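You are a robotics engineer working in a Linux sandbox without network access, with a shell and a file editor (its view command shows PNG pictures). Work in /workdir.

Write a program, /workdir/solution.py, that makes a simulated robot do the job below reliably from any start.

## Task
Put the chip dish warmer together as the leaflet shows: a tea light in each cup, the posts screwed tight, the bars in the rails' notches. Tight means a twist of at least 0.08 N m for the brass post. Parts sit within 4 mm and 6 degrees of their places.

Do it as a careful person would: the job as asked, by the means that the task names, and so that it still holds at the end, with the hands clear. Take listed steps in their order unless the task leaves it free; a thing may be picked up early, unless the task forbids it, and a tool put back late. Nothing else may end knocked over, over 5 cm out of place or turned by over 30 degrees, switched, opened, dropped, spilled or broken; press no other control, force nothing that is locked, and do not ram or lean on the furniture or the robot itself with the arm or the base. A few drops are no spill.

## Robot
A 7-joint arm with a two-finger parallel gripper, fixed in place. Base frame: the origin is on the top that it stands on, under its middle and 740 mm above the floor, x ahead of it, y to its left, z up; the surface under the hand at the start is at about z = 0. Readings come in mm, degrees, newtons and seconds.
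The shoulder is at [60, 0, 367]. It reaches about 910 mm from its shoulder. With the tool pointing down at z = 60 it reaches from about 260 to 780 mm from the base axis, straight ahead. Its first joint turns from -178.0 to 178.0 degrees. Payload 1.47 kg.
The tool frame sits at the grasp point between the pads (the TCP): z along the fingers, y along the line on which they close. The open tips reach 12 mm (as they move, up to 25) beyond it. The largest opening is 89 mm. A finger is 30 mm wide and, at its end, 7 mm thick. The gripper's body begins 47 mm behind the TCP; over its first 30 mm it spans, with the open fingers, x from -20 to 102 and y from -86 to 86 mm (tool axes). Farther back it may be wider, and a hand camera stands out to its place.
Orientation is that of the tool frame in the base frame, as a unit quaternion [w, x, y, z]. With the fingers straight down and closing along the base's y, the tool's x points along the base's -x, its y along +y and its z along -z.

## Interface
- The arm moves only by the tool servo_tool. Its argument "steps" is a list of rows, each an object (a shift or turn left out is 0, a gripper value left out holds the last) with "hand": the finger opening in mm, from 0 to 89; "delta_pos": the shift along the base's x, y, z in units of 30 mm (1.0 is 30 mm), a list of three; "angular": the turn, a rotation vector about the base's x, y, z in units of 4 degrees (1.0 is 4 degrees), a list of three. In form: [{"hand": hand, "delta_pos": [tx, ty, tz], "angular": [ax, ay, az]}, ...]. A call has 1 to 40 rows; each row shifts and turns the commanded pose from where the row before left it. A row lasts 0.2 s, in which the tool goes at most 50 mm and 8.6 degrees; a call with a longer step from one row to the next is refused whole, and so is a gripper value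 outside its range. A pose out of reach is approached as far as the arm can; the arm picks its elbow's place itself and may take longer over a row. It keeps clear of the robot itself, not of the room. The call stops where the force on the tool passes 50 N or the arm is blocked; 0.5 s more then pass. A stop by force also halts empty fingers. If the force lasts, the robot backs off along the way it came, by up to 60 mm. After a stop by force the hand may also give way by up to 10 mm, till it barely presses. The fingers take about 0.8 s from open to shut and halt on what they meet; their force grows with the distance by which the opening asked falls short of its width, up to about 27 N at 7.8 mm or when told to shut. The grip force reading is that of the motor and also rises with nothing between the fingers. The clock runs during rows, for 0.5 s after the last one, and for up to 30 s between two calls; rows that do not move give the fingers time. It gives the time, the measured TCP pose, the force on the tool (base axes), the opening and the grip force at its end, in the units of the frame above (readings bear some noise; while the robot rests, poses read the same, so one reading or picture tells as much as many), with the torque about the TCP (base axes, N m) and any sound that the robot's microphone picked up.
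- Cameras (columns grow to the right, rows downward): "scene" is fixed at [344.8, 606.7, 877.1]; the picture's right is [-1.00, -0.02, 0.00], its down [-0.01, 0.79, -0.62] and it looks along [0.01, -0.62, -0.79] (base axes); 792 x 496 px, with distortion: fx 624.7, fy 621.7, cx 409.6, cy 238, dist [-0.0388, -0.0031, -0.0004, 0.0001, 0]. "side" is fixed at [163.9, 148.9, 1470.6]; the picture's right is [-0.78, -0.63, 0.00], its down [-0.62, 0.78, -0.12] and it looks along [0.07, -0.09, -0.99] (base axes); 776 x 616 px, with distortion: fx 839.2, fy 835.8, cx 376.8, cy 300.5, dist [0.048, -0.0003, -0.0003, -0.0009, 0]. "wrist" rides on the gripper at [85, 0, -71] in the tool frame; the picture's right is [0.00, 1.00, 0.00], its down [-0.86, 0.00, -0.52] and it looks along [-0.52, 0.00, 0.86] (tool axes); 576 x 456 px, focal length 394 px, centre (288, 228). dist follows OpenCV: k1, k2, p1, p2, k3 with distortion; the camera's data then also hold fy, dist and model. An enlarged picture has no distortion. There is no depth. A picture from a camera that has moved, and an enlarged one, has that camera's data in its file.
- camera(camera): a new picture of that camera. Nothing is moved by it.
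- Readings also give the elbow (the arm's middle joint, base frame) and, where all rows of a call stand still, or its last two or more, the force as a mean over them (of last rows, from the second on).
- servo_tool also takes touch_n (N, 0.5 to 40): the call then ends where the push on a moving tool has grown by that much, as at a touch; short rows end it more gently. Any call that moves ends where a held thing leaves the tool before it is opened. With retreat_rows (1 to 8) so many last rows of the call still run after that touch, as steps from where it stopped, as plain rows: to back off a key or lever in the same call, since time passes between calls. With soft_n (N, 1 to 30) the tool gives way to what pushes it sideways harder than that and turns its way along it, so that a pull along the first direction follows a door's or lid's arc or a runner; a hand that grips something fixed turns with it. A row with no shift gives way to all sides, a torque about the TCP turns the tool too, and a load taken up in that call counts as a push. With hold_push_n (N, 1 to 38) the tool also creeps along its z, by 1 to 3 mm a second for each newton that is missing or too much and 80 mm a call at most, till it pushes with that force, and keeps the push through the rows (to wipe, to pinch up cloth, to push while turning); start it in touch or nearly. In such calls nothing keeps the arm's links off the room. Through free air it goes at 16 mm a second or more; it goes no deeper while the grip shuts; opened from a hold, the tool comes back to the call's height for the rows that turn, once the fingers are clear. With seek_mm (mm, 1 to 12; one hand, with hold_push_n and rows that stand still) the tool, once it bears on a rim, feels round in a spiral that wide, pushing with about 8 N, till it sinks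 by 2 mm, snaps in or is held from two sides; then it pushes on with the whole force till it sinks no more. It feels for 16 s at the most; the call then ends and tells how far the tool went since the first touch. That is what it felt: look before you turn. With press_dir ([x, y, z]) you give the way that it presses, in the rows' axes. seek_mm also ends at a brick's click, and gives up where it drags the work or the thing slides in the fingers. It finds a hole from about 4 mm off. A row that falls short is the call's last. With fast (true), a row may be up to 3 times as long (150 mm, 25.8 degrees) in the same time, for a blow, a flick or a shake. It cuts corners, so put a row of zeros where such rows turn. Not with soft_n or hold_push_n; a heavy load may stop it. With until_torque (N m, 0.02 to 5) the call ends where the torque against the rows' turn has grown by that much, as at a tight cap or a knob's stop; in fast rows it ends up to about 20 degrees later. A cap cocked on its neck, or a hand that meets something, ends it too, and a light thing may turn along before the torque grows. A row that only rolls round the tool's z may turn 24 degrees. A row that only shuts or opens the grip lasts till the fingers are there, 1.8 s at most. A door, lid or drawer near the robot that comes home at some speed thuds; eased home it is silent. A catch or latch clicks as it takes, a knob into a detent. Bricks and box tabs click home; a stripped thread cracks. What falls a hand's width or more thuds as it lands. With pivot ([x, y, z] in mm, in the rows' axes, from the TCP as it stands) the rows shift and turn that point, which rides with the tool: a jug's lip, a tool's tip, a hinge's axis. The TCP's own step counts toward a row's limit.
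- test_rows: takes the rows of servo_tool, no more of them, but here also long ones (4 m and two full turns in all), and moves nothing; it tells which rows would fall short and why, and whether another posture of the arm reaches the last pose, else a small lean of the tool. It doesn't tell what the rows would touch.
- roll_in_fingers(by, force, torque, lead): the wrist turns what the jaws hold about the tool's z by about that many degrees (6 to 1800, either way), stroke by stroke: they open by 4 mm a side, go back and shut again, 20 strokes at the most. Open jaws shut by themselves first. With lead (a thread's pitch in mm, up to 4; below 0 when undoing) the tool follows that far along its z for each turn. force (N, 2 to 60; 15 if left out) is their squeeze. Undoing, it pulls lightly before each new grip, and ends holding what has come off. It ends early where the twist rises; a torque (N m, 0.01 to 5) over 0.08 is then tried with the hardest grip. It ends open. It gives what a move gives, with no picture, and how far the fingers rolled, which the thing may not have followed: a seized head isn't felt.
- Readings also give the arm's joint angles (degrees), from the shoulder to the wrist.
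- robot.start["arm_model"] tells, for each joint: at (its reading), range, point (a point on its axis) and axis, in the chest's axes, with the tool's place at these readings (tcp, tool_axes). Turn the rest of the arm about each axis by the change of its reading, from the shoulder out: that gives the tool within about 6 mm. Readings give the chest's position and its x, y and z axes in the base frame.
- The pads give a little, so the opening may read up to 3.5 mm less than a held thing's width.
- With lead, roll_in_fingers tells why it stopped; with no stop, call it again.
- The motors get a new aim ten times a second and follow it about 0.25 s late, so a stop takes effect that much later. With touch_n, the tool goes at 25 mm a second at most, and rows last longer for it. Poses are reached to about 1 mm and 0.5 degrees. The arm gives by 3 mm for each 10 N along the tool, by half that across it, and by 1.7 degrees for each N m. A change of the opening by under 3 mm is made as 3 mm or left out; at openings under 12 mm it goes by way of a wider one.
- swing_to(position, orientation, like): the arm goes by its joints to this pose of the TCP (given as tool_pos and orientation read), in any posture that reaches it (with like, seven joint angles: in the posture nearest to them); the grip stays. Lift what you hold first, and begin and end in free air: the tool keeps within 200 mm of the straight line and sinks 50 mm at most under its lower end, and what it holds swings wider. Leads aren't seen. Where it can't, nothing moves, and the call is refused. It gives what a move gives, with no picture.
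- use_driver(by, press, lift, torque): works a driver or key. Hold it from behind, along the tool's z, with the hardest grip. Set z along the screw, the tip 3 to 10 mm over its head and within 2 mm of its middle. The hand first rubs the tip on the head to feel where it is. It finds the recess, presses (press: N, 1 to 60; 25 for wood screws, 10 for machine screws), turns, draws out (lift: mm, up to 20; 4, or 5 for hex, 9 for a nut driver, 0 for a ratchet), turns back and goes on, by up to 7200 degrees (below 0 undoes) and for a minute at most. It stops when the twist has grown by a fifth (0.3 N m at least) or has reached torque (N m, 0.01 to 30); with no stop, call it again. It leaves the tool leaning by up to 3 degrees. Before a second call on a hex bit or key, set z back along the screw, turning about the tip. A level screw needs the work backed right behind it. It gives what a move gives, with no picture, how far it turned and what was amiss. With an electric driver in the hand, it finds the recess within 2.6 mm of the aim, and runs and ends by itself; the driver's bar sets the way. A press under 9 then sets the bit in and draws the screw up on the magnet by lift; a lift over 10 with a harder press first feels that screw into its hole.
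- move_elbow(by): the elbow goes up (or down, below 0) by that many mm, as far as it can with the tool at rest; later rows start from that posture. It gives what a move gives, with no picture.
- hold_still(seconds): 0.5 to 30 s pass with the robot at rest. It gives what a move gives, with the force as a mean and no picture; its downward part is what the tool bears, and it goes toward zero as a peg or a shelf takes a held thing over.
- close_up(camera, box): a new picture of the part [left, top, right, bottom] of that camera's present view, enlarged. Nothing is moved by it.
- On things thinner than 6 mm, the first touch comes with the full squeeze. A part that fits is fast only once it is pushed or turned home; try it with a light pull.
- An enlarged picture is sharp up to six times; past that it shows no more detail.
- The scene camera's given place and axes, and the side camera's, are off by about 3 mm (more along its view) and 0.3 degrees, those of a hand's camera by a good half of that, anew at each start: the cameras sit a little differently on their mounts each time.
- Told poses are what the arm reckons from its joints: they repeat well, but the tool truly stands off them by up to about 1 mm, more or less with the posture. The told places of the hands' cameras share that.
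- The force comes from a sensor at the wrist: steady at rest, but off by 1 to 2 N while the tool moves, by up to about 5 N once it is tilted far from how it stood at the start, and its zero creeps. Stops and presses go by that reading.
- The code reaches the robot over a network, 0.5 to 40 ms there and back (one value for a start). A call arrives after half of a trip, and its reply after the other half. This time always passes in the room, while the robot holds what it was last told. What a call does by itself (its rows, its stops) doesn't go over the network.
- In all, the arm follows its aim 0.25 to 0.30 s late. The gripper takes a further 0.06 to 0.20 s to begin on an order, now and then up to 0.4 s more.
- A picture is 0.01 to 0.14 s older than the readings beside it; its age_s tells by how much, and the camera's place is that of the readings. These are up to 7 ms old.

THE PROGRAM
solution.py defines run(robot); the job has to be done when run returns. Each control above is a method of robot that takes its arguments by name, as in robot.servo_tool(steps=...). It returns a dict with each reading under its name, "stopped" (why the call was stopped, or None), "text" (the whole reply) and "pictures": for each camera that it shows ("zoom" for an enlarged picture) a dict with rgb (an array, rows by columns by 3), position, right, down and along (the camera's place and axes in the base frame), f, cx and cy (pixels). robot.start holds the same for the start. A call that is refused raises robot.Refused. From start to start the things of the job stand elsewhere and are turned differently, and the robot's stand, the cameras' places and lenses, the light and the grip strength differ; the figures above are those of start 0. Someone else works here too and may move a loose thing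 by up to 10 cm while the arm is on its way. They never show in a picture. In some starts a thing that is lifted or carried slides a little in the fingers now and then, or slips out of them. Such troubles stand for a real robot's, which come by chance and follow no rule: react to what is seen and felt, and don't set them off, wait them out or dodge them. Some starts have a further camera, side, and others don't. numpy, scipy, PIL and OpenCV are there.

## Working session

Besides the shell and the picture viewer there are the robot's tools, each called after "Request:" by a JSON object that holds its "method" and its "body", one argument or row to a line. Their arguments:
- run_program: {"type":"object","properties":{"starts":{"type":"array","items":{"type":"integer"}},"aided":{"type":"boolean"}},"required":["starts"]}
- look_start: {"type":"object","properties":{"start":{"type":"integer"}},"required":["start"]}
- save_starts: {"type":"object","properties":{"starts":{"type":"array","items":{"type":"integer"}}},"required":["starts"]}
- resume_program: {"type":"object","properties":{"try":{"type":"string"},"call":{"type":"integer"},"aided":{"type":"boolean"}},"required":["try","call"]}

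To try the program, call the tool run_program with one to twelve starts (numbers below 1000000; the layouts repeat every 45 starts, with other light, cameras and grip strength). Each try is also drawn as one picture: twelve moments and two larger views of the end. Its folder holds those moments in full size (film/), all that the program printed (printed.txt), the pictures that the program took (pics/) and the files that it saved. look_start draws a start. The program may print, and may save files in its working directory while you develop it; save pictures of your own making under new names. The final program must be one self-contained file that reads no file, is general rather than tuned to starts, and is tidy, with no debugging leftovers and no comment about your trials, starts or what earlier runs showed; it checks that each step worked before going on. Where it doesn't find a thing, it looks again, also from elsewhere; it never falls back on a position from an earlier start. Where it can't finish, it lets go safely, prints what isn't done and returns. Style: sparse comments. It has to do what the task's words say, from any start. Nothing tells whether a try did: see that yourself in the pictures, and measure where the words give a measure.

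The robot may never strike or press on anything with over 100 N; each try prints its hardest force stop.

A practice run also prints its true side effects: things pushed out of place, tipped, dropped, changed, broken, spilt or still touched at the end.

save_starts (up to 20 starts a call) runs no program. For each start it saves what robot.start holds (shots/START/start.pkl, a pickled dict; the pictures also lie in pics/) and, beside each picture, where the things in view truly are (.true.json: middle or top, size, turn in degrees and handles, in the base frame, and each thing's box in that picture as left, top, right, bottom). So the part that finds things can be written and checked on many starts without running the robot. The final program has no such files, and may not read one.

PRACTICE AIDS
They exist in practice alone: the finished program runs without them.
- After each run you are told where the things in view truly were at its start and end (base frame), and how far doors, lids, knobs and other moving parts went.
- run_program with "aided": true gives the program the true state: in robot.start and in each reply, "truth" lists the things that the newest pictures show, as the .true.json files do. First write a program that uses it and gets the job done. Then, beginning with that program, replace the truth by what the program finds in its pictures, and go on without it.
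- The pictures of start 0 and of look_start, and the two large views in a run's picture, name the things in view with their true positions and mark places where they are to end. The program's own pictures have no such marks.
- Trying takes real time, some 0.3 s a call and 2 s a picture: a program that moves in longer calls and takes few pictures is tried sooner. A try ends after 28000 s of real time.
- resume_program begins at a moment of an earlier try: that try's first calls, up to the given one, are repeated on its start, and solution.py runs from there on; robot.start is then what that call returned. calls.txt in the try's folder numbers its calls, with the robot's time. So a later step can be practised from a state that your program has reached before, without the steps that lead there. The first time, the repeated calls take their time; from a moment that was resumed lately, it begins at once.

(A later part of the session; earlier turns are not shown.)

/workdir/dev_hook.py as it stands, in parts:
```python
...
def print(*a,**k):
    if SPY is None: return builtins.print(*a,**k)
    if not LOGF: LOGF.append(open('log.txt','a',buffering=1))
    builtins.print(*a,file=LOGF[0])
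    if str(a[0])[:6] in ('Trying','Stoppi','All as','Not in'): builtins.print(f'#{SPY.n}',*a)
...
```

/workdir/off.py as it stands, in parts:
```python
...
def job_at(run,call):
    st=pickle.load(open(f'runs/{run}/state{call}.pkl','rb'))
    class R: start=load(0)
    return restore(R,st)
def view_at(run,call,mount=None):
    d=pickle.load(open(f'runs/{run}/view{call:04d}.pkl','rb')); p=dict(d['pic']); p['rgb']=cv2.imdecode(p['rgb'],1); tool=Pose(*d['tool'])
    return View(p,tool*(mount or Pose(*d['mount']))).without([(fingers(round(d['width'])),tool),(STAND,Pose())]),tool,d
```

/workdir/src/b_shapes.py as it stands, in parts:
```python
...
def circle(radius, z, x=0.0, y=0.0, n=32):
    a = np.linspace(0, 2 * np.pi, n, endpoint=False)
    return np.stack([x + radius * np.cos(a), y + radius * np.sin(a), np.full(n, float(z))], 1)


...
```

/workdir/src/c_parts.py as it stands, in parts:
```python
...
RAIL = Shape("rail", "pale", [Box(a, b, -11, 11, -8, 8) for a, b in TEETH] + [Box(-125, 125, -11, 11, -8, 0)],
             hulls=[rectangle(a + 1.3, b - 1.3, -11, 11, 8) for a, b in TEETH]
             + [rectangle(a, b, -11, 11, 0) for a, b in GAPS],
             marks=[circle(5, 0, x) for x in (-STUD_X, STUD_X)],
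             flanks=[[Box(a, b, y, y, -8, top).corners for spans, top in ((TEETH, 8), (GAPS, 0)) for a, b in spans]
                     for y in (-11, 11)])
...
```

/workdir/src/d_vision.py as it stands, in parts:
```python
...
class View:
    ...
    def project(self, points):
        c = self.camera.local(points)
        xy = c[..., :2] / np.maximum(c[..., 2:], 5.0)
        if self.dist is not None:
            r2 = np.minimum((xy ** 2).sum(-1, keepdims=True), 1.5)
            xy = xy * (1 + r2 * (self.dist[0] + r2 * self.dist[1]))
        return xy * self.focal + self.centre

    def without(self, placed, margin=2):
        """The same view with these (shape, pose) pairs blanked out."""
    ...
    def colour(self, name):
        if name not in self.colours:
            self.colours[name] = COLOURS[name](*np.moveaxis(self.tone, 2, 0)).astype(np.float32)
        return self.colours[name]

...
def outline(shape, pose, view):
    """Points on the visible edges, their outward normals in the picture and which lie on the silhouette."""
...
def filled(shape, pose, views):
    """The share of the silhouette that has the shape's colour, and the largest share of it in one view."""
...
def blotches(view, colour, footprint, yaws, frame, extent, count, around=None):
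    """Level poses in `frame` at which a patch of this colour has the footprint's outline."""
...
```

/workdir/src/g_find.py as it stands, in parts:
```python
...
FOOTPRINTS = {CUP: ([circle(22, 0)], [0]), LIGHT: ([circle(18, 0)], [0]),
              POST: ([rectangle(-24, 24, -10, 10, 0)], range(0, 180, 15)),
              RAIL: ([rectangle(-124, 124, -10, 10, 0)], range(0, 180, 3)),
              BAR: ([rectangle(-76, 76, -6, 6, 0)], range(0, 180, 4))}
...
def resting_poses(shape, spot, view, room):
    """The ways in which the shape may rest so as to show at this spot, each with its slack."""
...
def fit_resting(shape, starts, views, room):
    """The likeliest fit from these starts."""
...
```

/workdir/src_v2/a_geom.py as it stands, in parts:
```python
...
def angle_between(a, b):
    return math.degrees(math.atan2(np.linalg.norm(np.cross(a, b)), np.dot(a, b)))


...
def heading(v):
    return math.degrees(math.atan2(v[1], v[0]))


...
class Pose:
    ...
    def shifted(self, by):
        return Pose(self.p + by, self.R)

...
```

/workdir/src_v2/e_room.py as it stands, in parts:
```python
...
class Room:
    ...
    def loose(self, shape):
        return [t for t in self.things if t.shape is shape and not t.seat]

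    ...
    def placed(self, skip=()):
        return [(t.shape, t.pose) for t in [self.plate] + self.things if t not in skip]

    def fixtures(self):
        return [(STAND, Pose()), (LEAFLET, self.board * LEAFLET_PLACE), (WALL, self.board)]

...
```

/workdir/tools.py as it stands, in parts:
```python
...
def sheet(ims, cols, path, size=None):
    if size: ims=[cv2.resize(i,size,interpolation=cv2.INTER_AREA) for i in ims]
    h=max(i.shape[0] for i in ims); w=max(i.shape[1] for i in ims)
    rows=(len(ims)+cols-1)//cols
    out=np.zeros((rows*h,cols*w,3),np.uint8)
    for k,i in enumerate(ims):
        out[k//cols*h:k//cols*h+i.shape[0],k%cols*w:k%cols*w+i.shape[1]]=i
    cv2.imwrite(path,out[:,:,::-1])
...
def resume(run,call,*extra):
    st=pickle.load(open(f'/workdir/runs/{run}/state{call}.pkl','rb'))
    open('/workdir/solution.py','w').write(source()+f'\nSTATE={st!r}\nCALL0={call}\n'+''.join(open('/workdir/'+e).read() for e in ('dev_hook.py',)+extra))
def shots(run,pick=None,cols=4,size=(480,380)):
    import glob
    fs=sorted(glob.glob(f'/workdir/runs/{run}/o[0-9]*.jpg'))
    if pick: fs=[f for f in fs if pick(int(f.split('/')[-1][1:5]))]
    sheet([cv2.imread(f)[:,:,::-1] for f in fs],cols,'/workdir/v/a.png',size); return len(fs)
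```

```bash
cd /workdir && cat src/j_job.py; cat dev_hook.py dev_j.py dev_c.py res.py
```

```text
# ---------------------------------------------------------------- the job

SEATS = ([(CUP, flat(x, 0, 7)) for x in RINGS] + [(LIGHT, flat(x, 0, 13.5)) for x in RINGS]
         + [(POST, flat(x, y, 32.5)) for x, y in STUDS] + [(RAIL, seat) for seat in RAIL_SEATS]
         + [(BAR, flat(x, 0, 65.7, 90)) for x in sorted(NOTCHES, key=abs)])
# How far over its seat each part is let go or begins to thread, and how far it is lowered into it before that.
SHORT = {CUP: 0.0, LIGHT: 2.5, POST: 3.8, RAIL: 0.0, BAR: 0.0}
ENTRY = {CUP: 3.0, LIGHT: 7.5, POST: 8.2, RAIL: 15.0, BAR: 8.0}
STROKE, TIGHT = 240.0, 0.16
TOO_HARD = 22


class Job(Handler):
    def assemble(self):
        self.persist(self.survey)
        self.persist(self.slide_plate)
        for _ in range(3):
            for shape, seat in self.open_seats():
                self.persist(self.install, shape, seat)
            self.persist(self.inspect)
            if not self.open_seats():
                return

    def open_seats(self):
        things = self.room.things if self.room else []
        return [(shape, seat) for shape, seat in SEATS if not any(t.seat is seat for t in things)]

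    def persist(self, step, *arguments):
        for _ in range(10):
            try:
                return step(*arguments)
            except Setback as setback:
                print(f"Trying again: {setback}.")
                if self.grasp:
                    self.room.failed_grasps.append(self.grasp)
                    self.grasp = None
                with contextlib.suppress(Setback):
                    self.recover()
        raise Setback("too many setbacks")

    def free_hand(self):
        """Sets down what the hand holds and draws it back."""
        arm, room = self.arm, self.room
        if self.load and self.holding():
            thing = self.load.thing
            with contextlib.suppress(Setback):
                arm.move([arm.aim.shifted(20 * Z)], step=10)
                thing.pose = arm.tool * self.load.held
                self.set_down(resting_places(room, thing))
        if self.load and self.holding():
            arm.follow([arm.aim.at_height(TABLE_TOP)], step=4, touch_n=5)
        if self.load:
            room.things.remove(self.load.thing)
            opening, self.load = max(self.load.width, arm.width) + 9, None
            arm.follow([], hand=min(opening, 89))
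        if arm.tool.p[2] < 130:
            arm.follow([backed(arm.aim, 30)], step=15)

    def recover(self):
        """Frees the hand and looks anew at everything near it."""
        if self.room is None:
            return
        room, spot = self.room, self.arm.tool.p * [1, 1, 0] + BOARD_TOP * Z
        self.free_hand()
        view = self.arm.view(*self.picture_of(spot, 300))
        over_plate = self.measure_plate()
        room.things = [t for t in room.things if t.seat or not view.sees(t.pose(t.shape.skin)).all()]
        for shape, seat in self.open_seats():
            if seat in room.tried_seats:
                self.verify(shape, seat, over_plate)
        self.take_stock([view])

    def survey(self):
        """Finds the plate, roughly with the scene camera, and then everything with the wrist camera."""
        arm, self.room = self.arm, None
        picture = self.robot.camera(camera="scene")["pictures"]["scene"]
        plates = find_plate(View(picture, camera_of(picture)))
        try:
            if not plates:
                raise Setback("the plate doesn't show")
            self.room = Room(plates[0])
            pictures = [self.picture_of(self.room.board((u, v, 0))) for u, v in SURVEY]
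            arm.calibrate(pictures)
            views = [arm.view(*picture) for picture in pictures]
            self.room = Room(self.fit_plate(views[SURVEY.index((0, -10))], afresh=True))
        except Setback:
            self.room = None
            aside = Pose(R=turn(Z, -35 if arm.aim.p[1] > 0 else 35)) * arm.aim
            arm.move([arm.aim.at_height(350), aside.at_height(350)])
            raise
        self.take_stock(views)
        self.search(self.room.board((*OUTSKIRTS[0], 0)))

    def measure_plate(self):
        view = self.arm.view(*self.picture_of(self.room.plate.pose.p, 280))
        self.room.move_plate(self.fit_plate(view, afresh=True))
        return view

    def slide_plate(self):
        """Drags the plate clear of the robot's stand, by one of its far studs and then the other."""
        room = self.room
        goal, blocking = plate_shift(room)
        if goal is None:
            return
        for thing in blocking:
            self.relocate(thing, resting_places(room, thing, away_from=goal))
        for _ in range(6):
            left, stud = max((across(goal(stud) - room.plate.pose(stud)), stud)
                             for stud in ((-STUD_X, -STUD_Y, 0), (STUD_X, -STUD_Y, 0)))
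            if left < 5:
                return
            self.drag(stud, goal(stud))
            self.measure_plate()
        raise Setback("the plate doesn't follow")

    def drag(self, stud, target):
        """Pinches the stud, with the fingers closing along its way, and takes it to the target."""
        arm, room, width = self.arm, self.room, 2 * STUD.solids[0].radius
        way, height = heading(target - room.plate.pose(stud)), (tip_depth(width) + 3.5) * Z
        tool = min((Pose(room.plate.pose(stud) + height, facing(way + side)) for side in (90, -90)), key=strain)
        self.travel(backed(tool), width + 22, onward=[tool, tool.shifted(target - room.plate.pose(stud))])
        room.move_plate(self.fit_plate(self.look()))
        tool = Pose(room.plate.pose(stud) + height, tool.R)
        arm.move([backed(tool, 18), tool], step=5, touch_n=6)
        arm.move([], hand=0)
        if abs(arm.width - width) < 3.6:
            end = Pose((*target[:2], tool.p[2]), tool.R)
            with contextlib.suppress(Setback):
                arm.move([end], step=2.5, rest=2, touch_n=28)
                arm.align(end, 1.5)
        arm.move([backed(arm.aim)], step=15, hand=width + 22, wait=2)

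    def install(self, shape, seat):
        """Fetches the handiest part of this shape, standing it up or moving it into the open first if need be."""
        room = self.room
        self.search(room.plate.pose.p, shape)
        self.tighten_posts_on_studs()
        if (shape, seat) not in self.open_seats():
            return
        if not room.loose(shape):
            raise Setback(f"no {shape.name} is to be seen")
        strays = [t for t in room.things if not t.seat and room.support(t.pose.p) > BOARD_TOP + 5]
        for thing in strays:
            if thing.shape is not shape:
                self.relocate(thing, resting_places(room, thing))

        def next_step(thing):
            if upright(thing.pose) or shape is BAR:
                places = seat_places(thing, room.plate.pose * seat.shifted(SHORT[shape] * Z))
            else:
                places = righting_places(room, thing)
            return best_grasp(room, thing, places)[0], thing, places

        things = [t for t in strays if t.shape is shape] or room.loose(shape)
        for _ in range(7):
            for group in ([t for t in things if upright(t.pose)], things):
                cost, thing, places = min(map(next_step, group), key=first, default=NOTHING)
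                if cost <= TOO_HARD:
                    break
            if cost > TOO_HARD:
                _, thing, places = min((way_out(room, t) for t in things), key=first)
                self.relocate(thing, places)
            elif upright(thing.pose) or shape is BAR:
                self.pick(thing, places)
                return self.insert(seat, places)
            else:
                self.relocate(thing, places)
                thing.pose = flat(*thing.pose.p[:2], BOARD_TOP - shape.bounds.low[2], heading(thing.pose.R[:, 0]))
            things = [thing]
        raise Setback(f"the {shape.name} can't be brought to its place")

    def tighten_posts_on_studs(self):
        """A post that already stands on a stud may be fast to it, so it isn't lifted."""
        for thing, (shape, seat) in itertools.product(self.room.loose(POST), self.open_seats()):
            home = self.room.plate.pose * seat
            if shape is POST and upright(thing.pose) and across(thing.pose.p - home.p) < 12:
                thing.pose = home
                self.straddle(thing, turned_places(POST, home))
                self.finish(seat, self.load.width + 15)

    def aim_at(self, shape, place):
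        """Measures the load and what it goes onto; returns the corrected place."""
        room, view = self.room, self.look()
        seat = room.plate.pose.inv() * place
        self.refit_load(view)
        room.move_plate(self.fit_plate(view))
        place = room.plate.pose * seat
        if shape is POST:
            guides = [(STUD, room.plate.pose * flat(*seat.p[:2], 0))]
        else:
            under = {LIGHT: CUP, BAR: RAIL}.get(shape)
            guides = [(under, t.pose) for t in room.things
                      if t.shape is under and t.seat and across(t.pose.p - place.p) < under.radius]
        view, shifts = view.without([(shape, self.load.thing.pose)]), []
        for guide, expected in guides:
            score, pose = fit(guide, expected, [view], (1.5, 1.5, 0.2, 0.05, 0.05, 0.2), reach=1.6)
            shifts += [pose.p - expected.p] * (score > 0.25)
        return place.shifted(np.mean(shifts or [0 * Z], axis=0) * [1, 1, 0])

    def insert(self, seat, places):
        thing, arm, room = self.load.thing, self.arm, self.room
        shape = thing.shape
        room.tried_seats += [seat] * (shape is not POST)
        for _ in range(3):
            place, opening = self.carry(places, ENTRY[shape] + 27)
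            place = self.aim_at(shape, place)
            places, home = [(0, place)], (place * self.load.held.inv()).p[2] + max(ENTRY[shape] / 2, 2.2)
            self.lower(place, ENTRY[shape])
            if arm.tool.p[2] > home:
                arm.call("servo_tool", steps=[{}] * 3, hold_push_n=6, seek_mm=3, press_dir=[0, 0, -1])
            if arm.tool.p[2] < home:
                break
            arm.move([arm.aim.shifted(15 * Z)], step=10)
        else:
            raise Setback(f"the {shape.name} won't go in")
        self.finish(seat, opening)

    def finish(self, seat, opening):
        """Leaves the load at its seat, screwed tight if it is a post."""
        room, thing = self.room, self.load.thing
        tight = thing.shape is not POST or self.screw()
        self.let_go(opening)
        if not tight:
            raise Setback("the post won't tighten")
        room.tried_seats.append(seat)
        if not self.verify(thing.shape, seat, self.look()):
            raise Setback(f"the {thing.shape.name} doesn't sit right")

    def screw(self):
        """Turns the post down in strokes and then in small steps, reading the twist at rest. Ends open."""
        arm, start, tight = self.arm, self.arm.joints[6], False
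        pressing = arm.tool.p - 0.5 * Z
        go_back = functools.partial(arm.roll, at=pressing + 1.5 * Z, per_row=23, hand=self.load.width + 8, wait=2)
        for _ in range(9):
            if go_back(-STROKE / 2 - arm.joints[6]):
                return False
            idle = arm.torque[2]
            stopped = arm.roll(STROKE, pressing, 12, hand=0, wait=1, until_torque=0.08)
            for _ in range(8 if stopped and "torque" in stopped else 0):
                stopped = arm.roll(6, arm.aim.p, 2, rest=2)
                tight = arm.torque[2] - idle > TIGHT
                if tight or stopped:
                    break
            if tight or stopped or not self.holding():
                break
        go_back(start - arm.joints[6])
        return tight

    def verify(self, shape, seat, view):
        """Notes what the view shows at a seat: the part in its place (True), a loose one astray, or none."""
        room, home = self.room, self.room.plate.pose * seat
        room.things = [t for t in room.things if t.shape is not shape or across(t.pose.p - home.p) > 15]
        view = view.without([(t.shape, t.pose) for t in room.things if t.pose.p[2] > home.p[2] + 3])
        tight = fit(shape, home, [view], (1.5, 1.5, 0.7, 0.5, 0.5, 0.5), reach=2)
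        loose = fit(shape, home, [view], (6, 6, 6, 8, 8, 8), reach=6)
        score, pose = loose if 0.85 * loose[0] > tight[0] + 0.03 else tight
        if score < 0.18 or not coloured(shape, score, filled(shape, pose, [view])[0]):
            return False
        sits = pose.near(home, 6, 9) if shape is LIGHT else pose.near(home, 4, 5)  # glare swells a tea light
        room.things.append(Thing(shape, home, seat) if sits else Thing(shape, pose))
        return sits

    def inspect(self):
        view = self.measure_plate()
        for shape, seat in SEATS:
            if shape is BAR:
                self.verify(shape, seat, view)

    def withdraw(self):
        if self.room:
            with contextlib.suppress(self.robot.Refused):
                self.free_hand()
                self.rise(220)


def run(robot):
    job = Job(robot)
    try:
        job.assemble()
    except (Setback, robot.Refused) as trouble:
        print(f"Stopping: {trouble}.")
    job.withdraw()
    missing = collections.Counter(shape.name for shape, _ in job.open_seats())
    print("Not installed: " + ", ".join(f"{n} x {name}" for name, n in missing.items()) if missing else "All assembled.")

# ---- development hooks
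import pickle, time as _time, traceback, builtins
LOGF=[]
def print(*a,**k):
    if SPY is None: return builtins.print(*a,**k)
    if not LOGF: LOGF.append(open('log.txt','a',buffering=1))
    builtins.print(*a,file=LOGF[0])
    if str(a[0])[:6] in ('Trying','Stoppi','All as','Not in'): builtins.print(f'#{SPY.n}',*a)
NAME={'candle cup':CUP,'tea light':LIGHT,'brass post':POST,'notched rail':RAIL,'grid bar':BAR}
BYNAME={s.name:s for s in COUNTS}
class Spy:
    def __init__(s,r): s.r=r; s.start=r.start; s.Refused=r.Refused; s.n=globals().get('CALL0',0); s.truth=r.start.get('truth'); s.t=r.start.get('time',0)
    def __getattr__(s,k):
        f=getattr(s.r,k)
        def g(**kw):
            w0=_time.time(); t0=s.t
            try: r=f(**kw)
            except s.Refused as e: print(f'  #{s.n} REFUSED',k,str(e)[:250]); raise
            if any('out of reach' in q for q in r): print(f'  #{s.n+1} REACH',np.round(r['joint angles']),r['elbow'],[l for l in r['text'].split(chr(10)) if 'out of reach' in l][0][:250])
            s.n+=1; s.t=r.get('time',s.t); c=COST.setdefault(k,[0,0,0]); c[0]+=1; c[1]+=s.t-t0; c[2]+=_time.time()-w0
            if k=='roll_in_fingers': print(f'  #{s.n} roll',r.get('fingers rolled'),r.get('strokes'),r['tool_pos'],r['wrist_torque'],np.round(r['joint angles']))
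            if 'sound' in str(r.get('text')) or 'hear' in str(r.get('text')): print(f'  #{s.n} SOUND',[l for l in r['text'].split(chr(10)) if 'sound' in l or 'hear' in l])
            if r.get('truth'): s.truth=r['truth']
            if r.get('stopped') and "row's line" not in r['stopped'] and 'torque grew' not in r['stopped']: print(f'  #{s.n} {k} stopped:',r['stopped'][:110],r.get('wrist_force'))
            return r
        return g
COST={}; SPY=None; SHOTS=[]
ARM0={'arm_model': {'at': [83.47, -43.63, -62.46, 126.07, -38.42, 80.31, -143.16], 'range': [[-175.0, 175.0], [-116.0, 118.0], [-175.0, 175.0], [-3.0, 181.0], [-175.0, 175.0], [-95.0, 178.0], [-175.0, 175.0]], 'point': [[60.0, 0.0, 0.0], [60.0, 0.0, 0.0], [37.0, -200.9, 212.1], [85.3, -188.7, 228.9], [392.5, -18.7, 231.1], [392.5, -18.7, 231.1], [453.4, 26.8, 134.1]], 'axis': [[0.0, 0.0, 1.0], [-0.9935, 0.1137, 0.0], [-0.0784, -0.6855, 0.7238], [-0.3865, 0.6902, 0.6118], [0.789, 0.591, -0.1683], [-0.5996, 0.8003, -0.001], [0.0006, -0.0008, -1.0]], 'slides': [False, False, False, False, False, False, False], 'tcp': [453.5, 26.7, -15.7], 'tool_axes': [[-1.0, 0.0, -0.0006], [0.0, 1.0, -0.0008], [0.0006, -0.0008, -1.0]]}, 'chest position': [0.1, -0.0, 367.0]}
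def err(shape,pose):
    T=[t for t in (SPY.truth or []) if NAME.get(t['name']) is shape]
    if not T: return ''
    t=min(T,key=lambda t:np.linalg.norm(t['centre']-pose.p))
    return f"e{(pose.p-t['centre']).round(1)} tilt {angle_between(pose.R[:,2],Z):.0f}/{t['tilt']}"
def overlay(view,items,label):
    im=np.ascontiguousarray((255*(view.rgb/255.)**.7).astype(np.uint8))
    for sh,pose in items:
        for u,v in view.project(outline(sh,pose,view)[0]): cv2.circle(im,(int(u+.5),int(v+.5)),0,(0,255,255),-1)
    cv2.putText(im,f'{SPY.n} {label}',(4,16),0,.55,(255,0,255),2)
    cv2.imwrite(f'o{SPY.n:04d}_{len(SHOTS)}.jpg',im[:,:,::-1],[1,93]); SHOTS.append(1)
def snapshot(job,label):
    r=job.room; P=lambda p: None if p is None else (p.p.tolist(),p.R.tolist())
    st=dict(call=SPY.n,plate=P(r.plate.pose),board=P(r.board),mount=P(job.arm.mount),aim=P(job.arm.aim),
        things=[(t.shape.name,P(t.pose),P(t.seat)) for t in r.things],load=job.load and (r.things.index(job.load[0]),P(job.load[1]),job.load[2]))
    pickle.dump(st,open(f'state{SPY.n}.pkl','wb')); print(f'-- #{SPY.n} t={SPY.t:.0f} {label}')
def restore(robot,st):
    P=lambda p: None if p is None else Pose(*p)
    if 'arm_model' not in robot.start: robot.start=dict(robot.start,**ARM0)
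    if 'wrist' not in (robot.start.get('pictures') or {}):
        robot.start=dict(robot.start); robot.start['pictures']={'wrist':dict(position=[0,0,0],right=X,down=Y,along=Z)}
    job=Job(robot); job.room=r=Room(P(st['plate'])); r.board=P(st['board']); job.arm.mount=P(st['mount']); job.arm.aim=P(st['aim'])
    for n,p,s in st['things']:
        t=Thing(BYNAME[n],P(p)); t.seat=s and min((q for sh,q in SEATS if sh is t.shape),key=lambda q:np.linalg.norm(q.p-s[0])); r.things.append(t)
    if st['load']: job.load=Load(r.things[st['load'][0]],P(st['load'][1]),(*st['load'],22)[2])
    return job
def after(cls,name,post):
    f=getattr(cls,name)
    def g(self,*a,**k):
        r=f(self,*a,**k); post(self,r,*a); return r
    setattr(cls,name,g)
LAST={}; INDEX=[]
def _index(s,r):
    INDEX.append(dict(call=SPY.n,tool=(r[1].p,r[1].R),width=r[2],mount=(s.mount.p,s.mount.R),truth=SPY.truth,pic={k:(cv2.imencode('.png',v)[1] if k=='rgb' else v) for k,v in r[0].items()}))
    pickle.dump(INDEX[-1],open(f'view{SPY.n:04d}.pkl','wb'))
after(Arm,'picture',_index)
after(Handler,'look',lambda s,r: LAST.update(view=r))
def sf(sh,p,v): return f's{fit(sh,p,[v],(.05,)*6,reach=.6)[0]:.2f} f{filled(sh,p,[v])[0]:.2f}'
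def _refit(s,r,t,vs): print(f'  #{SPY.n} refit',t.shape.name,err(t.shape,t.pose),*[sf(t.shape,t.pose,v) for v in vs],f'pin {pin_score(t.pose,vs):.2f}' if t.shape is POST and not upright(t.pose) else ''); overlay(vs[0],[(t.shape,t.pose)],'refit')
after(Handler,'refit',_refit)
_rl=Handler.refit_load
def _refit_load(s,view):
    h0=s.load[1]; _rl(s,view); t,h,_=s.load
    print(f'  #{SPY.n} load',t.shape.name,'shift',(h.p-h0.p).round(1),turn_vector(h.R@h0.R.T).round(1),err(t.shape,s.arm.tool*h),'w',s.arm.width,sf(t.shape,s.arm.tool*h,view))
    overlay(view,[(t.shape,s.arm.tool*h),(PLATE_FACE,s.room.plate.pose)],'load')
Handler.refit_load=_refit_load
def _fp(s,r,view,*a):
    print(f'  #{SPY.n} plate',s.room.plate.pose.local(r.p).round(1),round(heading(r.R[:,0])-heading(s.room.plate.pose.R[:,0]),2),sf(PLATE_FACE,r,view.without(s.room.placed([s.room.plate]))))
    if not s.load: overlay(view,[(PLATE_FACE,r)],'plate')
after(Handler,'fit_plate',_fp)
after(Handler,'lower',lambda s,r,*a: print(f'  #{SPY.n} above {r:.1f} F',s.arm.force,'J',np.round(s.arm.reply['joint angles'])))
_sw=Arm.swing
def _swing(s,goal,like):
    j,t=s.joints,SPY.t; r=_sw(s,goal,like); print(f'  #{SPY.n} SWING',r,j.round(),'->',s.joints.round(),'off',np.abs(s.joints-like).max().round(),f'{SPY.t-t:.0f}s w{s.width:.0f}'); return r
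Arm.swing=_swing
_fo=Arm.follow
def _follow(s,path,*a,**k):
    q=s.joints[None]
    for p in in_steps(s.aim,path,30,6): q=s.linkage.toward(q,p)
    j=s.joints; r=_fo(s,path,*a,**k)
    if np.abs(q[0]-s.joints).max()>15 and not r: print(f'  #{SPY.n} MISPREDICT',j.round(),'->',s.joints.round(),'foreseen',q[0].round())
    return r
Arm.follow=_follow
after(Handler,'pick',lambda s,r,t,*a: print(f'  #{SPY.n} picked {t.shape.name} at {t.pose.p.round()} lean {math.degrees(math.asin(s.arm.tool.R[2,0])):.0f} twist {twist_of(s.arm.tool):.0f} w {s.arm.width} Fz {s.arm.force[2]}'))
after(Handler,'set_down',lambda s,r,*a: snapshot(s,'set down'))
for _n in ('survey','slide_plate','insert','recover'): after(Job,_n,lambda s,r,*a,_n=_n: s.room and snapshot(s,_n))
after(Handler,'take_stock',lambda s,r,vs: (print('  stock',[(t.shape.name[:3],*t.pose.p.round().astype(int).tolist()) for t in s.room.things if not t.seat] if len(vs)==1 else len(s.room.things)),[overlay(v,s.room.placed(),'stock') for v in vs]))
_st=Arm.settle
def _settle(s):
    if not s.tool.near(s.aim,2,1.2): print(f'  #{SPY.n} RESYNC',(s.tool.p-s.aim.p).round(1),turn_vector(s.tool.R@s.aim.R.T).round(1),np.round(s.joints))
    _st(s)
Arm.settle=_settle
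after(Job,'drag',lambda s,r,*a: print(f'  #{SPY.n} dragged',a))
ROLLS=[]
after(Arm,'roll',lambda s,r,by,*a: ROLLS.append(f"{by:.0f}:{s.torque[2]:.2f}"+(f"!J{s.joints[6]:.0f}" if r else '')))
after(Job,'screw',lambda s,r: (print(f"  #{SPY.n} screwed",r,' '.join(ROLLS),np.round(s.arm.joints),'elbow',round(s.arm.reply['elbow'][2])),ROLLS.clear()))
def _verify(s,r,sh,seat,v):
    p=s.room.plate.pose*seat; sc,q=fit(sh,p,[v],(3,3,3,4,4,4),reach=3)
    print(f'  #{SPY.n} seated',sh.name,r,f'{sc:.2f} f{filled(sh,q,[v])[0]:.2f}',p.local(q.p).round(1),turn_vector(p.R.T@q.R).round(1),err(sh,p)); overlay(v,[(sh,q)],'seated')
after(Job,'verify',_verify)
_run=run
def report(): print({k:np.round(v).tolist() for k,v in COST.items()},'cpu',round(_time.process_time()))
def run(robot): _run(spy(robot)); report()
def spy(robot):
    global SPY; SPY=Spy(robot); np.set_printoptions(suppress=True,linewidth=200); return SPY
def run(robot):
    job=restore(spy(robot),STATE)
    for shape,seat in job.open_seats()[:N]: job.persist(job.install,shape,seat)
    report()
N=1
def run(robot):
    if robot.start["time"]<1: return _run(spy(robot)),report()
    job=restore(spy(robot),STATE)
    job.survey=job.slide_plate=lambda: None
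    if 'SETUP' in globals(): SETUP(job)
    try: job.assemble()
    except Setback as e: print('STOP',e)
    job.withdraw(); print([s.name for s,_ in job.open_seats()]); report()
import sys,glob,re
for pat in sys.argv[1:]:
  for d in sorted(glob.glob(f'runs/{pat}*')):
    print('==',d)
    for l in open((glob.glob(d+'/log.txt')+[d+'/printed.txt'])[0]):
        l=l.rstrip()
        m=re.search(r'e\[\s*(\S+)\s+(\S+)\s+(\S+?)\s*\]',l)
        big=m and max(abs(float(x)) for x in m.groups())>2.2
        a=re.search(r'above (\S+)',l)
        sh=re.search(r'shift \[\s*(\S+)\s+(\S+)\s+(\S+?)\s*\]',l)
        pl=re.search(r'plate \[\s*(\S+)\s+(\S+)',l)
        sc=re.search(r' s(0\.\d+)|True (0\.\d+)',l)
        if (big or any(k in l for k in ('Trying','Stopping','stopped','SWING','MISPRED','False','NO WAY','SOUND','ssembled','nstalled','cpu','Error','line ','stock','screwed','survey','slide','RESYNC','REFUSED','REACH','dragged')) or a and abs(float(a[1]))>2 
            or sh and max(abs(float(x)) for x in sh.groups())>2.5 or pl and max(abs(float(x)) for x in pl.groups())>2.5 or sc and float(sc[1] or sc[2])<0.24): print(l[:230])
```

```bash
cd /workdir && python3 -c "from tools import *; resume('049_start26',368,'dev_j.py')" && ls runs | tail -8
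```

```text
049_start7
049_start9
049_start98
050_start63
051_start63
052_start63
053_start98
054_start26
```

Request:
{"method": "resume_program", "body": {
  "try": "049_start26",
  "call": 368,
  "aided": true
}}

```text
start 26: the program ran to its end; ended at 842 s after 42 calls; force stops 0; side effects: none; picture: runs/055_start26/film.png
truly, at the start (base frame, mm): candle cup middle [620.0, 89.0, 17.0], turned -16.0 degrees; tea light middle [530.0, 166.0, 20.0], turned 156.0 degrees; candle cup middle [527.0, 25.0, 17.0], turned -135.0 degrees; tea light middle [489.0, 89.0, 20.0], turned -120.0 degrees; candle cup middle [333.0, -209.0, 17.0], turned -172.0 degrees; tea light middle [403.0, 65.0, 20.0], turned -39.0 degrees; notched rail middle [168.0, -380.0, 18.0], turned -135.0 degrees; notched rail middle [122.0, -334.0, 18.0], turned -135.0 degrees; grid bar middle [99.0, -191.0, 18.0], turned -135.0 degrees; grid bar middle [59.0, -231.0, 18.0], turned -135.0 degrees; grid bar middle [20.0, -270.0, 18.0], turned -135.0 degrees; grid bar middle [-20.0, -310.0, 18.0], turned -135.0 degrees; brass post middle [471.0, 328.0, 11.0], turned -70.0 degrees; brass post middle [340.0, 189.0, 18.0], turned 80.0 degrees; brass post middle [283.0, 152.0, 14.0], turned 91.0 degrees; brass post middle [308.0, 80.0, 21.0], turned 168.0 degrees
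truly, at the end (base frame, mm): candle cup middle [285.0, -124.0, 31.0], turned -15.0 degrees; tea light middle [256.0, -175.0, 38.0], turned 90.0 degrees; candle cup middle [256.0, -176.0, 31.0], turned 177.0 degrees; tea light middle [284.0, -125.0, 38.0], turned -119.0 degrees; candle cup middle [315.0, -72.0, 31.0], turned -112.0 degrees; tea light middle [316.0, -71.0, 38.0], turned -31.0 degrees; notched rail middle [235.0, -95.0, 82.0], turned -119.0 degrees; notched rail middle [334.0, -150.0, 82.0], turned -119.0 degrees; grid bar middle [99.0, -191.0, 18.0], turned -135.0 degrees; grid bar middle [59.0, -231.0, 18.0], turned -135.0 degrees; grid bar middle [20.0, -270.0, 18.0], turned -135.0 degrees; grid bar middle [-20.0, -310.0, 18.0], turned -135.0 degrees; brass post middle [280.0, -245.0, 57.0], turned -146.0 degrees; brass post middle [387.0, -57.0, 57.0], turned -27.0 degrees; brass post middle [183.0, -190.0, 57.0], turned -32.0 degrees; brass post middle [289.0, -2.0, 57.0], turned 21.0 degrees
#385 Trying again: the rail is not where it was.
```

```bash
cd /workdir && cat runs/055_start26/log.txt | cut -c1-220; python3 -c "
from tools import *; print(shots('055_start26'))"
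```

```text
  stock [('bar', -20, -309, 18), ('bar', 98, -190, 18), ('bar', 59, -230, 18), ('bar', 19, -269, 18)]
  stock [('bar', -20, -309, 18), ('bar', 98, -190, 18), ('bar', 59, -230, 18), ('bar', 19, -269, 18)]
  stock [('bar', -20, -309, 18), ('bar', 98, -190, 18), ('bar', 59, -230, 18), ('bar', 19, -269, 18), ('rai', 177, -354, 21)]
  #376 refit rail e[-0.1  0.   0.1] tilt 90/90 s0.63 f0.78 
  #378 picked rail at [ 178. -354.   21.] lean -0 twist -61 w 16.0 Fz -1.6
  #380 load rail shift [ 1.1 -0.2 -0. ] [0.1 0.1 0. ] e[-0.2 -0.  -0.4] tilt 46/46 w 16.0 s0.29 f0.93
  #382 above 0.0 F [-0.5 -0.3  0.5] J [ 150.  -68. -119.  115.  -78.  100.   92.]
-- #383 t=794 set down
Trying again: the rail is not where it was.
  #390 plate [-0.1  0.5 -0.1] 0.07 s0.38 f1.00
  stock [('bar', -20, -309, 18), ('bar', 98, -190, 18), ('bar', 59, -230, 18), ('bar', 19, -269, 18)]
-- #390 t=804 recover
  stock [('bar', -20, -309, 18), ('bar', 98, -190, 18), ('bar', 59, -230, 18), ('bar', 19, -269, 18)]
  stock [('bar', -20, -309, 18), ('bar', 98, -190, 18), ('bar', 59, -230, 18), ('bar', 19, -269, 18), ('rai', 432, 43, 18)]
  #396 SWING True [ 50. -75. -52. 147. -54.  93.  50.] -> [ 81. -54. -57. 139. -44.  81.  39.] off 2.0 2s w89
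  #399 SWING True [ 65. -58. -43. 159. -67.  64.  77.] -> [ 76. -48. -55. 140. -39.  77.  35.] off 4.0 2s w44
  #401 refit rail e[ 1.2 -0.5  0.1] tilt 0/0 s0.46 f0.89 
  #403 picked rail at [435.  44.  18.] lean 30 twist -22 w 22.0 Fz -1.4
  #405 load rail shift [-2.3  0.  -1.2] [-0.  -0.6 -0. ] e[ 0.2  0.4 -0.2] tilt 1/0 w 22.0 s0.39 f0.83
  #405 plate [ 1.6  0.  -0. ] 0.13 s0.70 f0.99
  #408 above 0.8 F [-0.1 -0.6 -1.1] J [ 57. -16. -68. 170. -62.  51. 166.]
  #410 seated rail True 0.43 f0.97 [-0.3  0.1 -1.7] [ 0.8  0.9 -0.2] e[ 0.4 -0.1 -0.4] tilt 0/0
-- #410 t=842 insert
{'servo_tool': [27.0, 80.0, 76.0], 'camera': [13.0, 0.0, 13.0], 'swing_to': [2.0, 4.0, 4.0]} cpu 23
12
```

View /workdir/v/a.png

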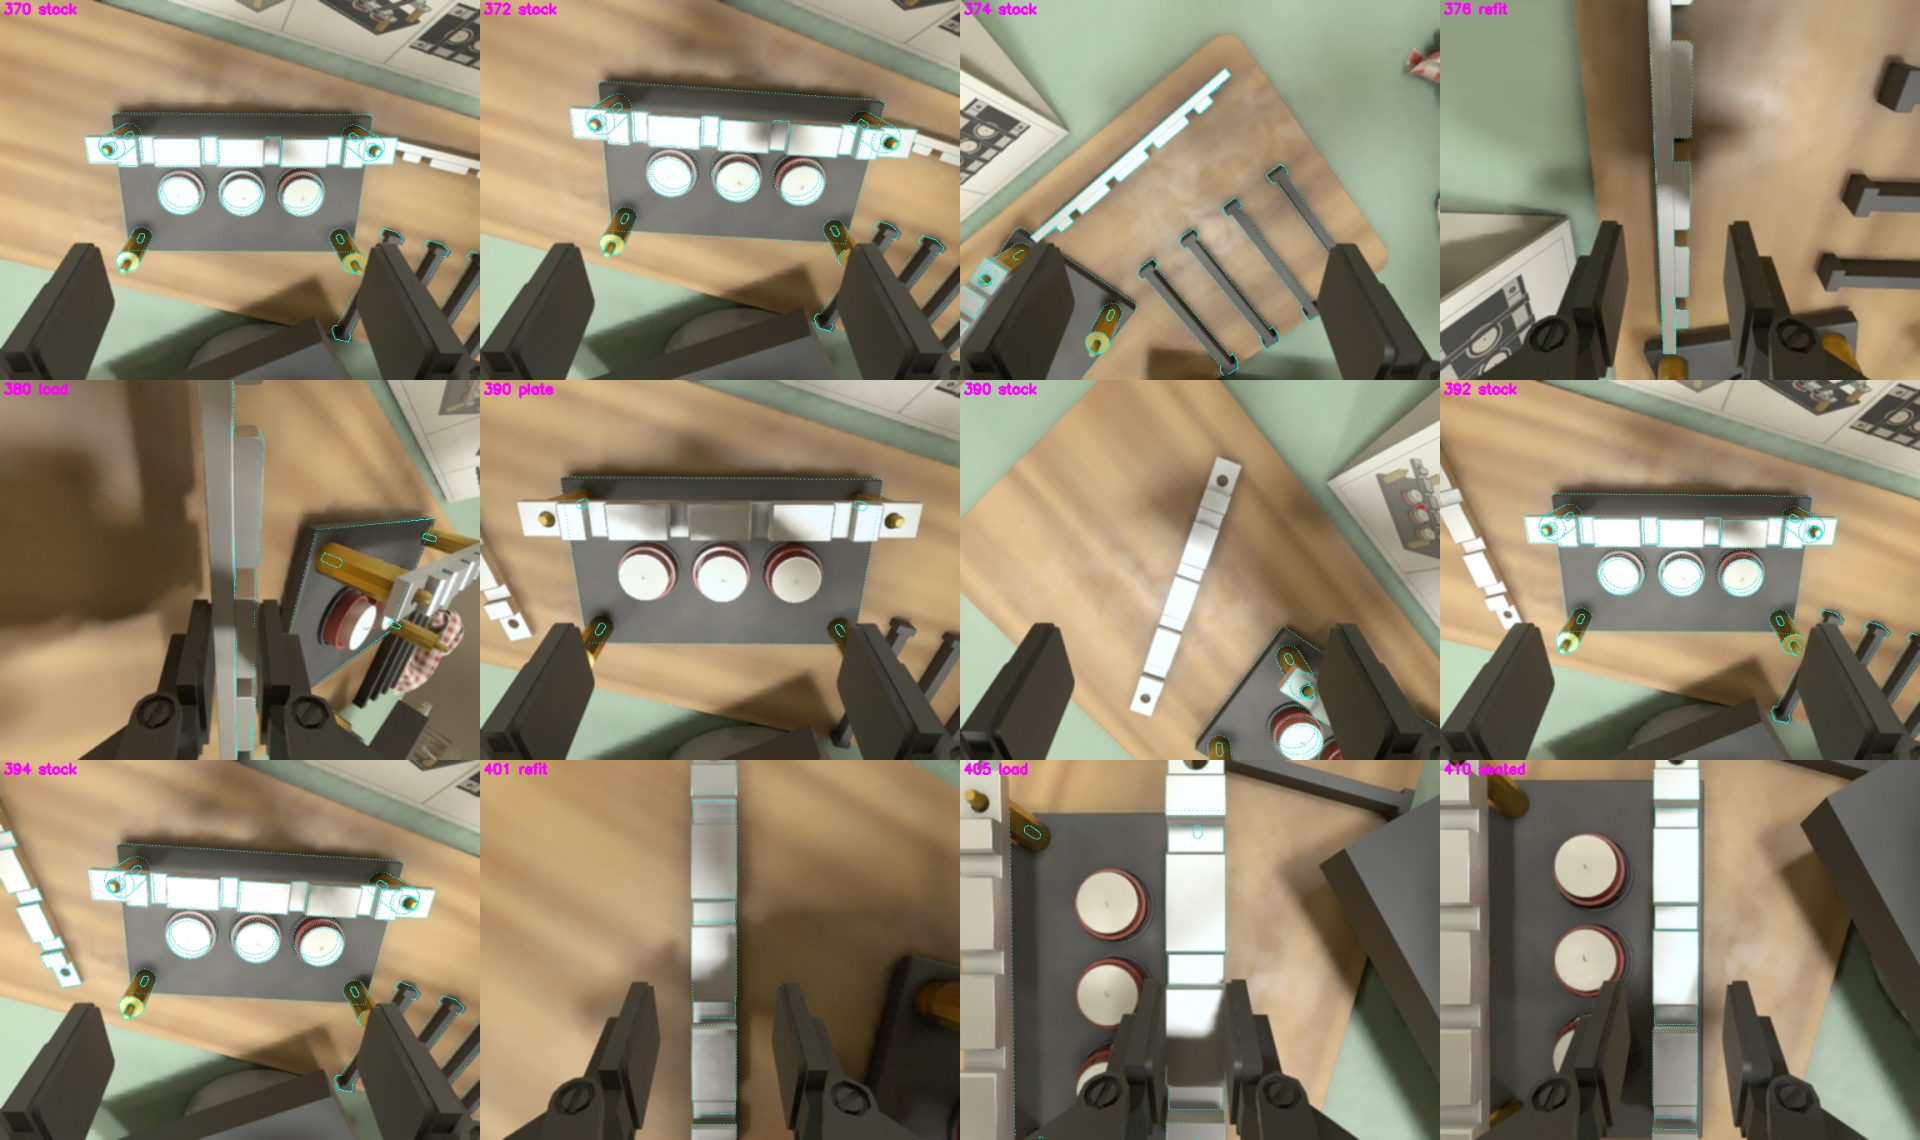

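```bash
cd /workdir && cat off.py && ls runs/055_start26 | head -60
```

```text
from tools import *
G={}; exec(source()+open('dev_hook.py').read(),G); globals().update(G)
import time,glob
np.set_printoptions(suppress=True,linewidth=200)
def job_at(run,call):
    st=pickle.load(open(f'runs/{run}/state{call}.pkl','rb'))
    class R: start=load(0)
    return restore(R,st)
def view_at(run,call,mount=None):
    d=pickle.load(open(f'runs/{run}/view{call:04d}.pkl','rb')); p=dict(d['pic']); p['rgb']=cv2.imdecode(p['rgb'],1); tool=Pose(*d['tool'])
    return View(p,tool*(mount or Pose(*d['mount']))).without([(fingers(round(d['width'])),tool),(STAND,Pose())]),tool,d
calls.txt
film
film.png
log.txt
o0370_0.jpg
o0372_1.jpg
o0374_2.jpg
o0376_3.jpg
o0380_4.jpg
o0390_5.jpg
o0390_6.jpg
o0392_7.jpg
o0394_8.jpg
o0401_9.jpg
o0405_10.jpg
o0410_11.jpg
pics
printed.txt
solution.py
state383.pkl
state390.pkl
state410.pkl
view0370.pkl
view0372.pkl
view0374.pkl
view0376.pkl
view0380.pkl
view0385.pkl
view0388.pkl
view0390.pkl
view0392.pkl
view0394.pkl
view0401.pkl
view0405.pkl
view0410.pkl
```

```bash
cd /workdir && cat > t38.py <<'E'
from off import *
from builtins import print
run='055_start26'
job=job_at(run,383); room=job.room
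rail=room.loose(RAIL)[0]; print(rail.pose.p, rail.pose.R.round(2))
ims=[]
for c in (385,388,394):
    v,tool,d=view_at(run,c)
    T=[t for t in d['truth'] if t['name']=='notched rail']; print(c,[(t['centre'],t['tilt'],t.get('yaw',t.get('turned'))) for t in T])
    t=min(T,key=lambda t:t['centre'][2]); 
    print(t)
    known=room.placed([room.plate,rail])+room.fixtures()[:2]
    vv=v.without(known)
    fr=room.board.shifted(10*Z)
    spots=blotches(vv,'pale',*FOOTPRINTS[RAIL],fr,(-540,540,-230,340),2)
    im=np.ascontiguousarray((255*(v.rgb/255.)**.7).astype(np.uint8))
    for s in spots:
        sc,p=fit_resting(RAIL,resting_poses(RAIL,s,vv,room),[vv],room)
        print(' spot',s.p.round(),heading(s.R[:,0]),round(sc,2),p.p.round(1),angle_between(p.R[:,2],Z),filled(RAIL,p,[vv]))
        for u,w in v.project(outline(RAIL,p,vv)[0]): cv2.circle(im,(int(u+.5),int(w+.5)),0,(255,0,255),-1)
    ims+=[im,np.dstack([(255*vv.colour('pale')*(.4+.6*vv.open)).astype(np.uint8)]*3)]
sheet(ims,2,'v/a.png')
E
python3 t38.py
```

```text
[431.06111198  34.52535772  23.47597785] [[-0.97 -0.18 -0.19]
 [ 0.26 -0.67 -0.7 ]
 [ 0.   -0.72  0.69]]
385 [([434.0, 44.0, 18.0], 0, -15.0), ([334.0, -150.0, 82.0], 0, -119.0)]
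{'name': 'notched rail', 'centre': [434.0, 44.0, 18.0], 'size': [250.0, 22.0, 16.0], 'yaw': -15.0, 'tilt': 0, 'foot_top_z': [10.0, 26.0]}
 spot [435.  44.  20.] 164.97066827132014 0.44 [434.2  43.9  18. ] 0.014256740894223765 (np.float32(0.8730372), np.float64(0.8580786026200873))
 spot [309.  79.  20.] 164.97066827132014 0.24 [341.   69.   18.1] 0.006404061023373395 (np.float32(0.7484661), np.float64(1.0))
388 [([434.0, 44.0, 18.0], 0, -15.0), ([334.0, -150.0, 82.0], 0, -119.0)]
{'name': 'notched rail', 'centre': [434.0, 44.0, 18.0], 'size': [250.0, 22.0, 16.0], 'yaw': -15.0, 'tilt': 0, 'foot_top_z': [10.0, 26.0]}
 spot [433.  43.  20.] 164.97066827132014 0.33 [433.2  43.7  17.7] 0.01574753683018843 (np.float32(0.98347163), np.float64(1.0))
 spot [430.  26.  20.] 176.97066826542934 0.06 [430.2  27.4  18. ] 0.0021209636582498644 (np.float32(0.7402391), np.float64(1.0))
394 [([434.0, 44.0, 18.0], 0, -15.0), ([334.0, -150.0, 82.0], 0, -119.0)]
{'name': 'notched rail', 'centre': [434.0, 44.0, 18.0], 'size': [250.0, 22.0, 16.0], 'yaw': -15.0, 'tilt': 0, 'foot_top_z': [10.0, 26.0]}
 spot [432.  47.  20.] 164.97066827132014 0.48 [432.3  43.3  18. ] 0.009613042641846595 (np.float32(0.9954851), np.float64(0.618995633187773))
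 spot [305.  81.  20.] 164.97066827132014 0.25 [341.7  68.1  18. ] 0.011340476678767296 (np.float32(0.8793708), np.float64(0.6844978165938864))
```

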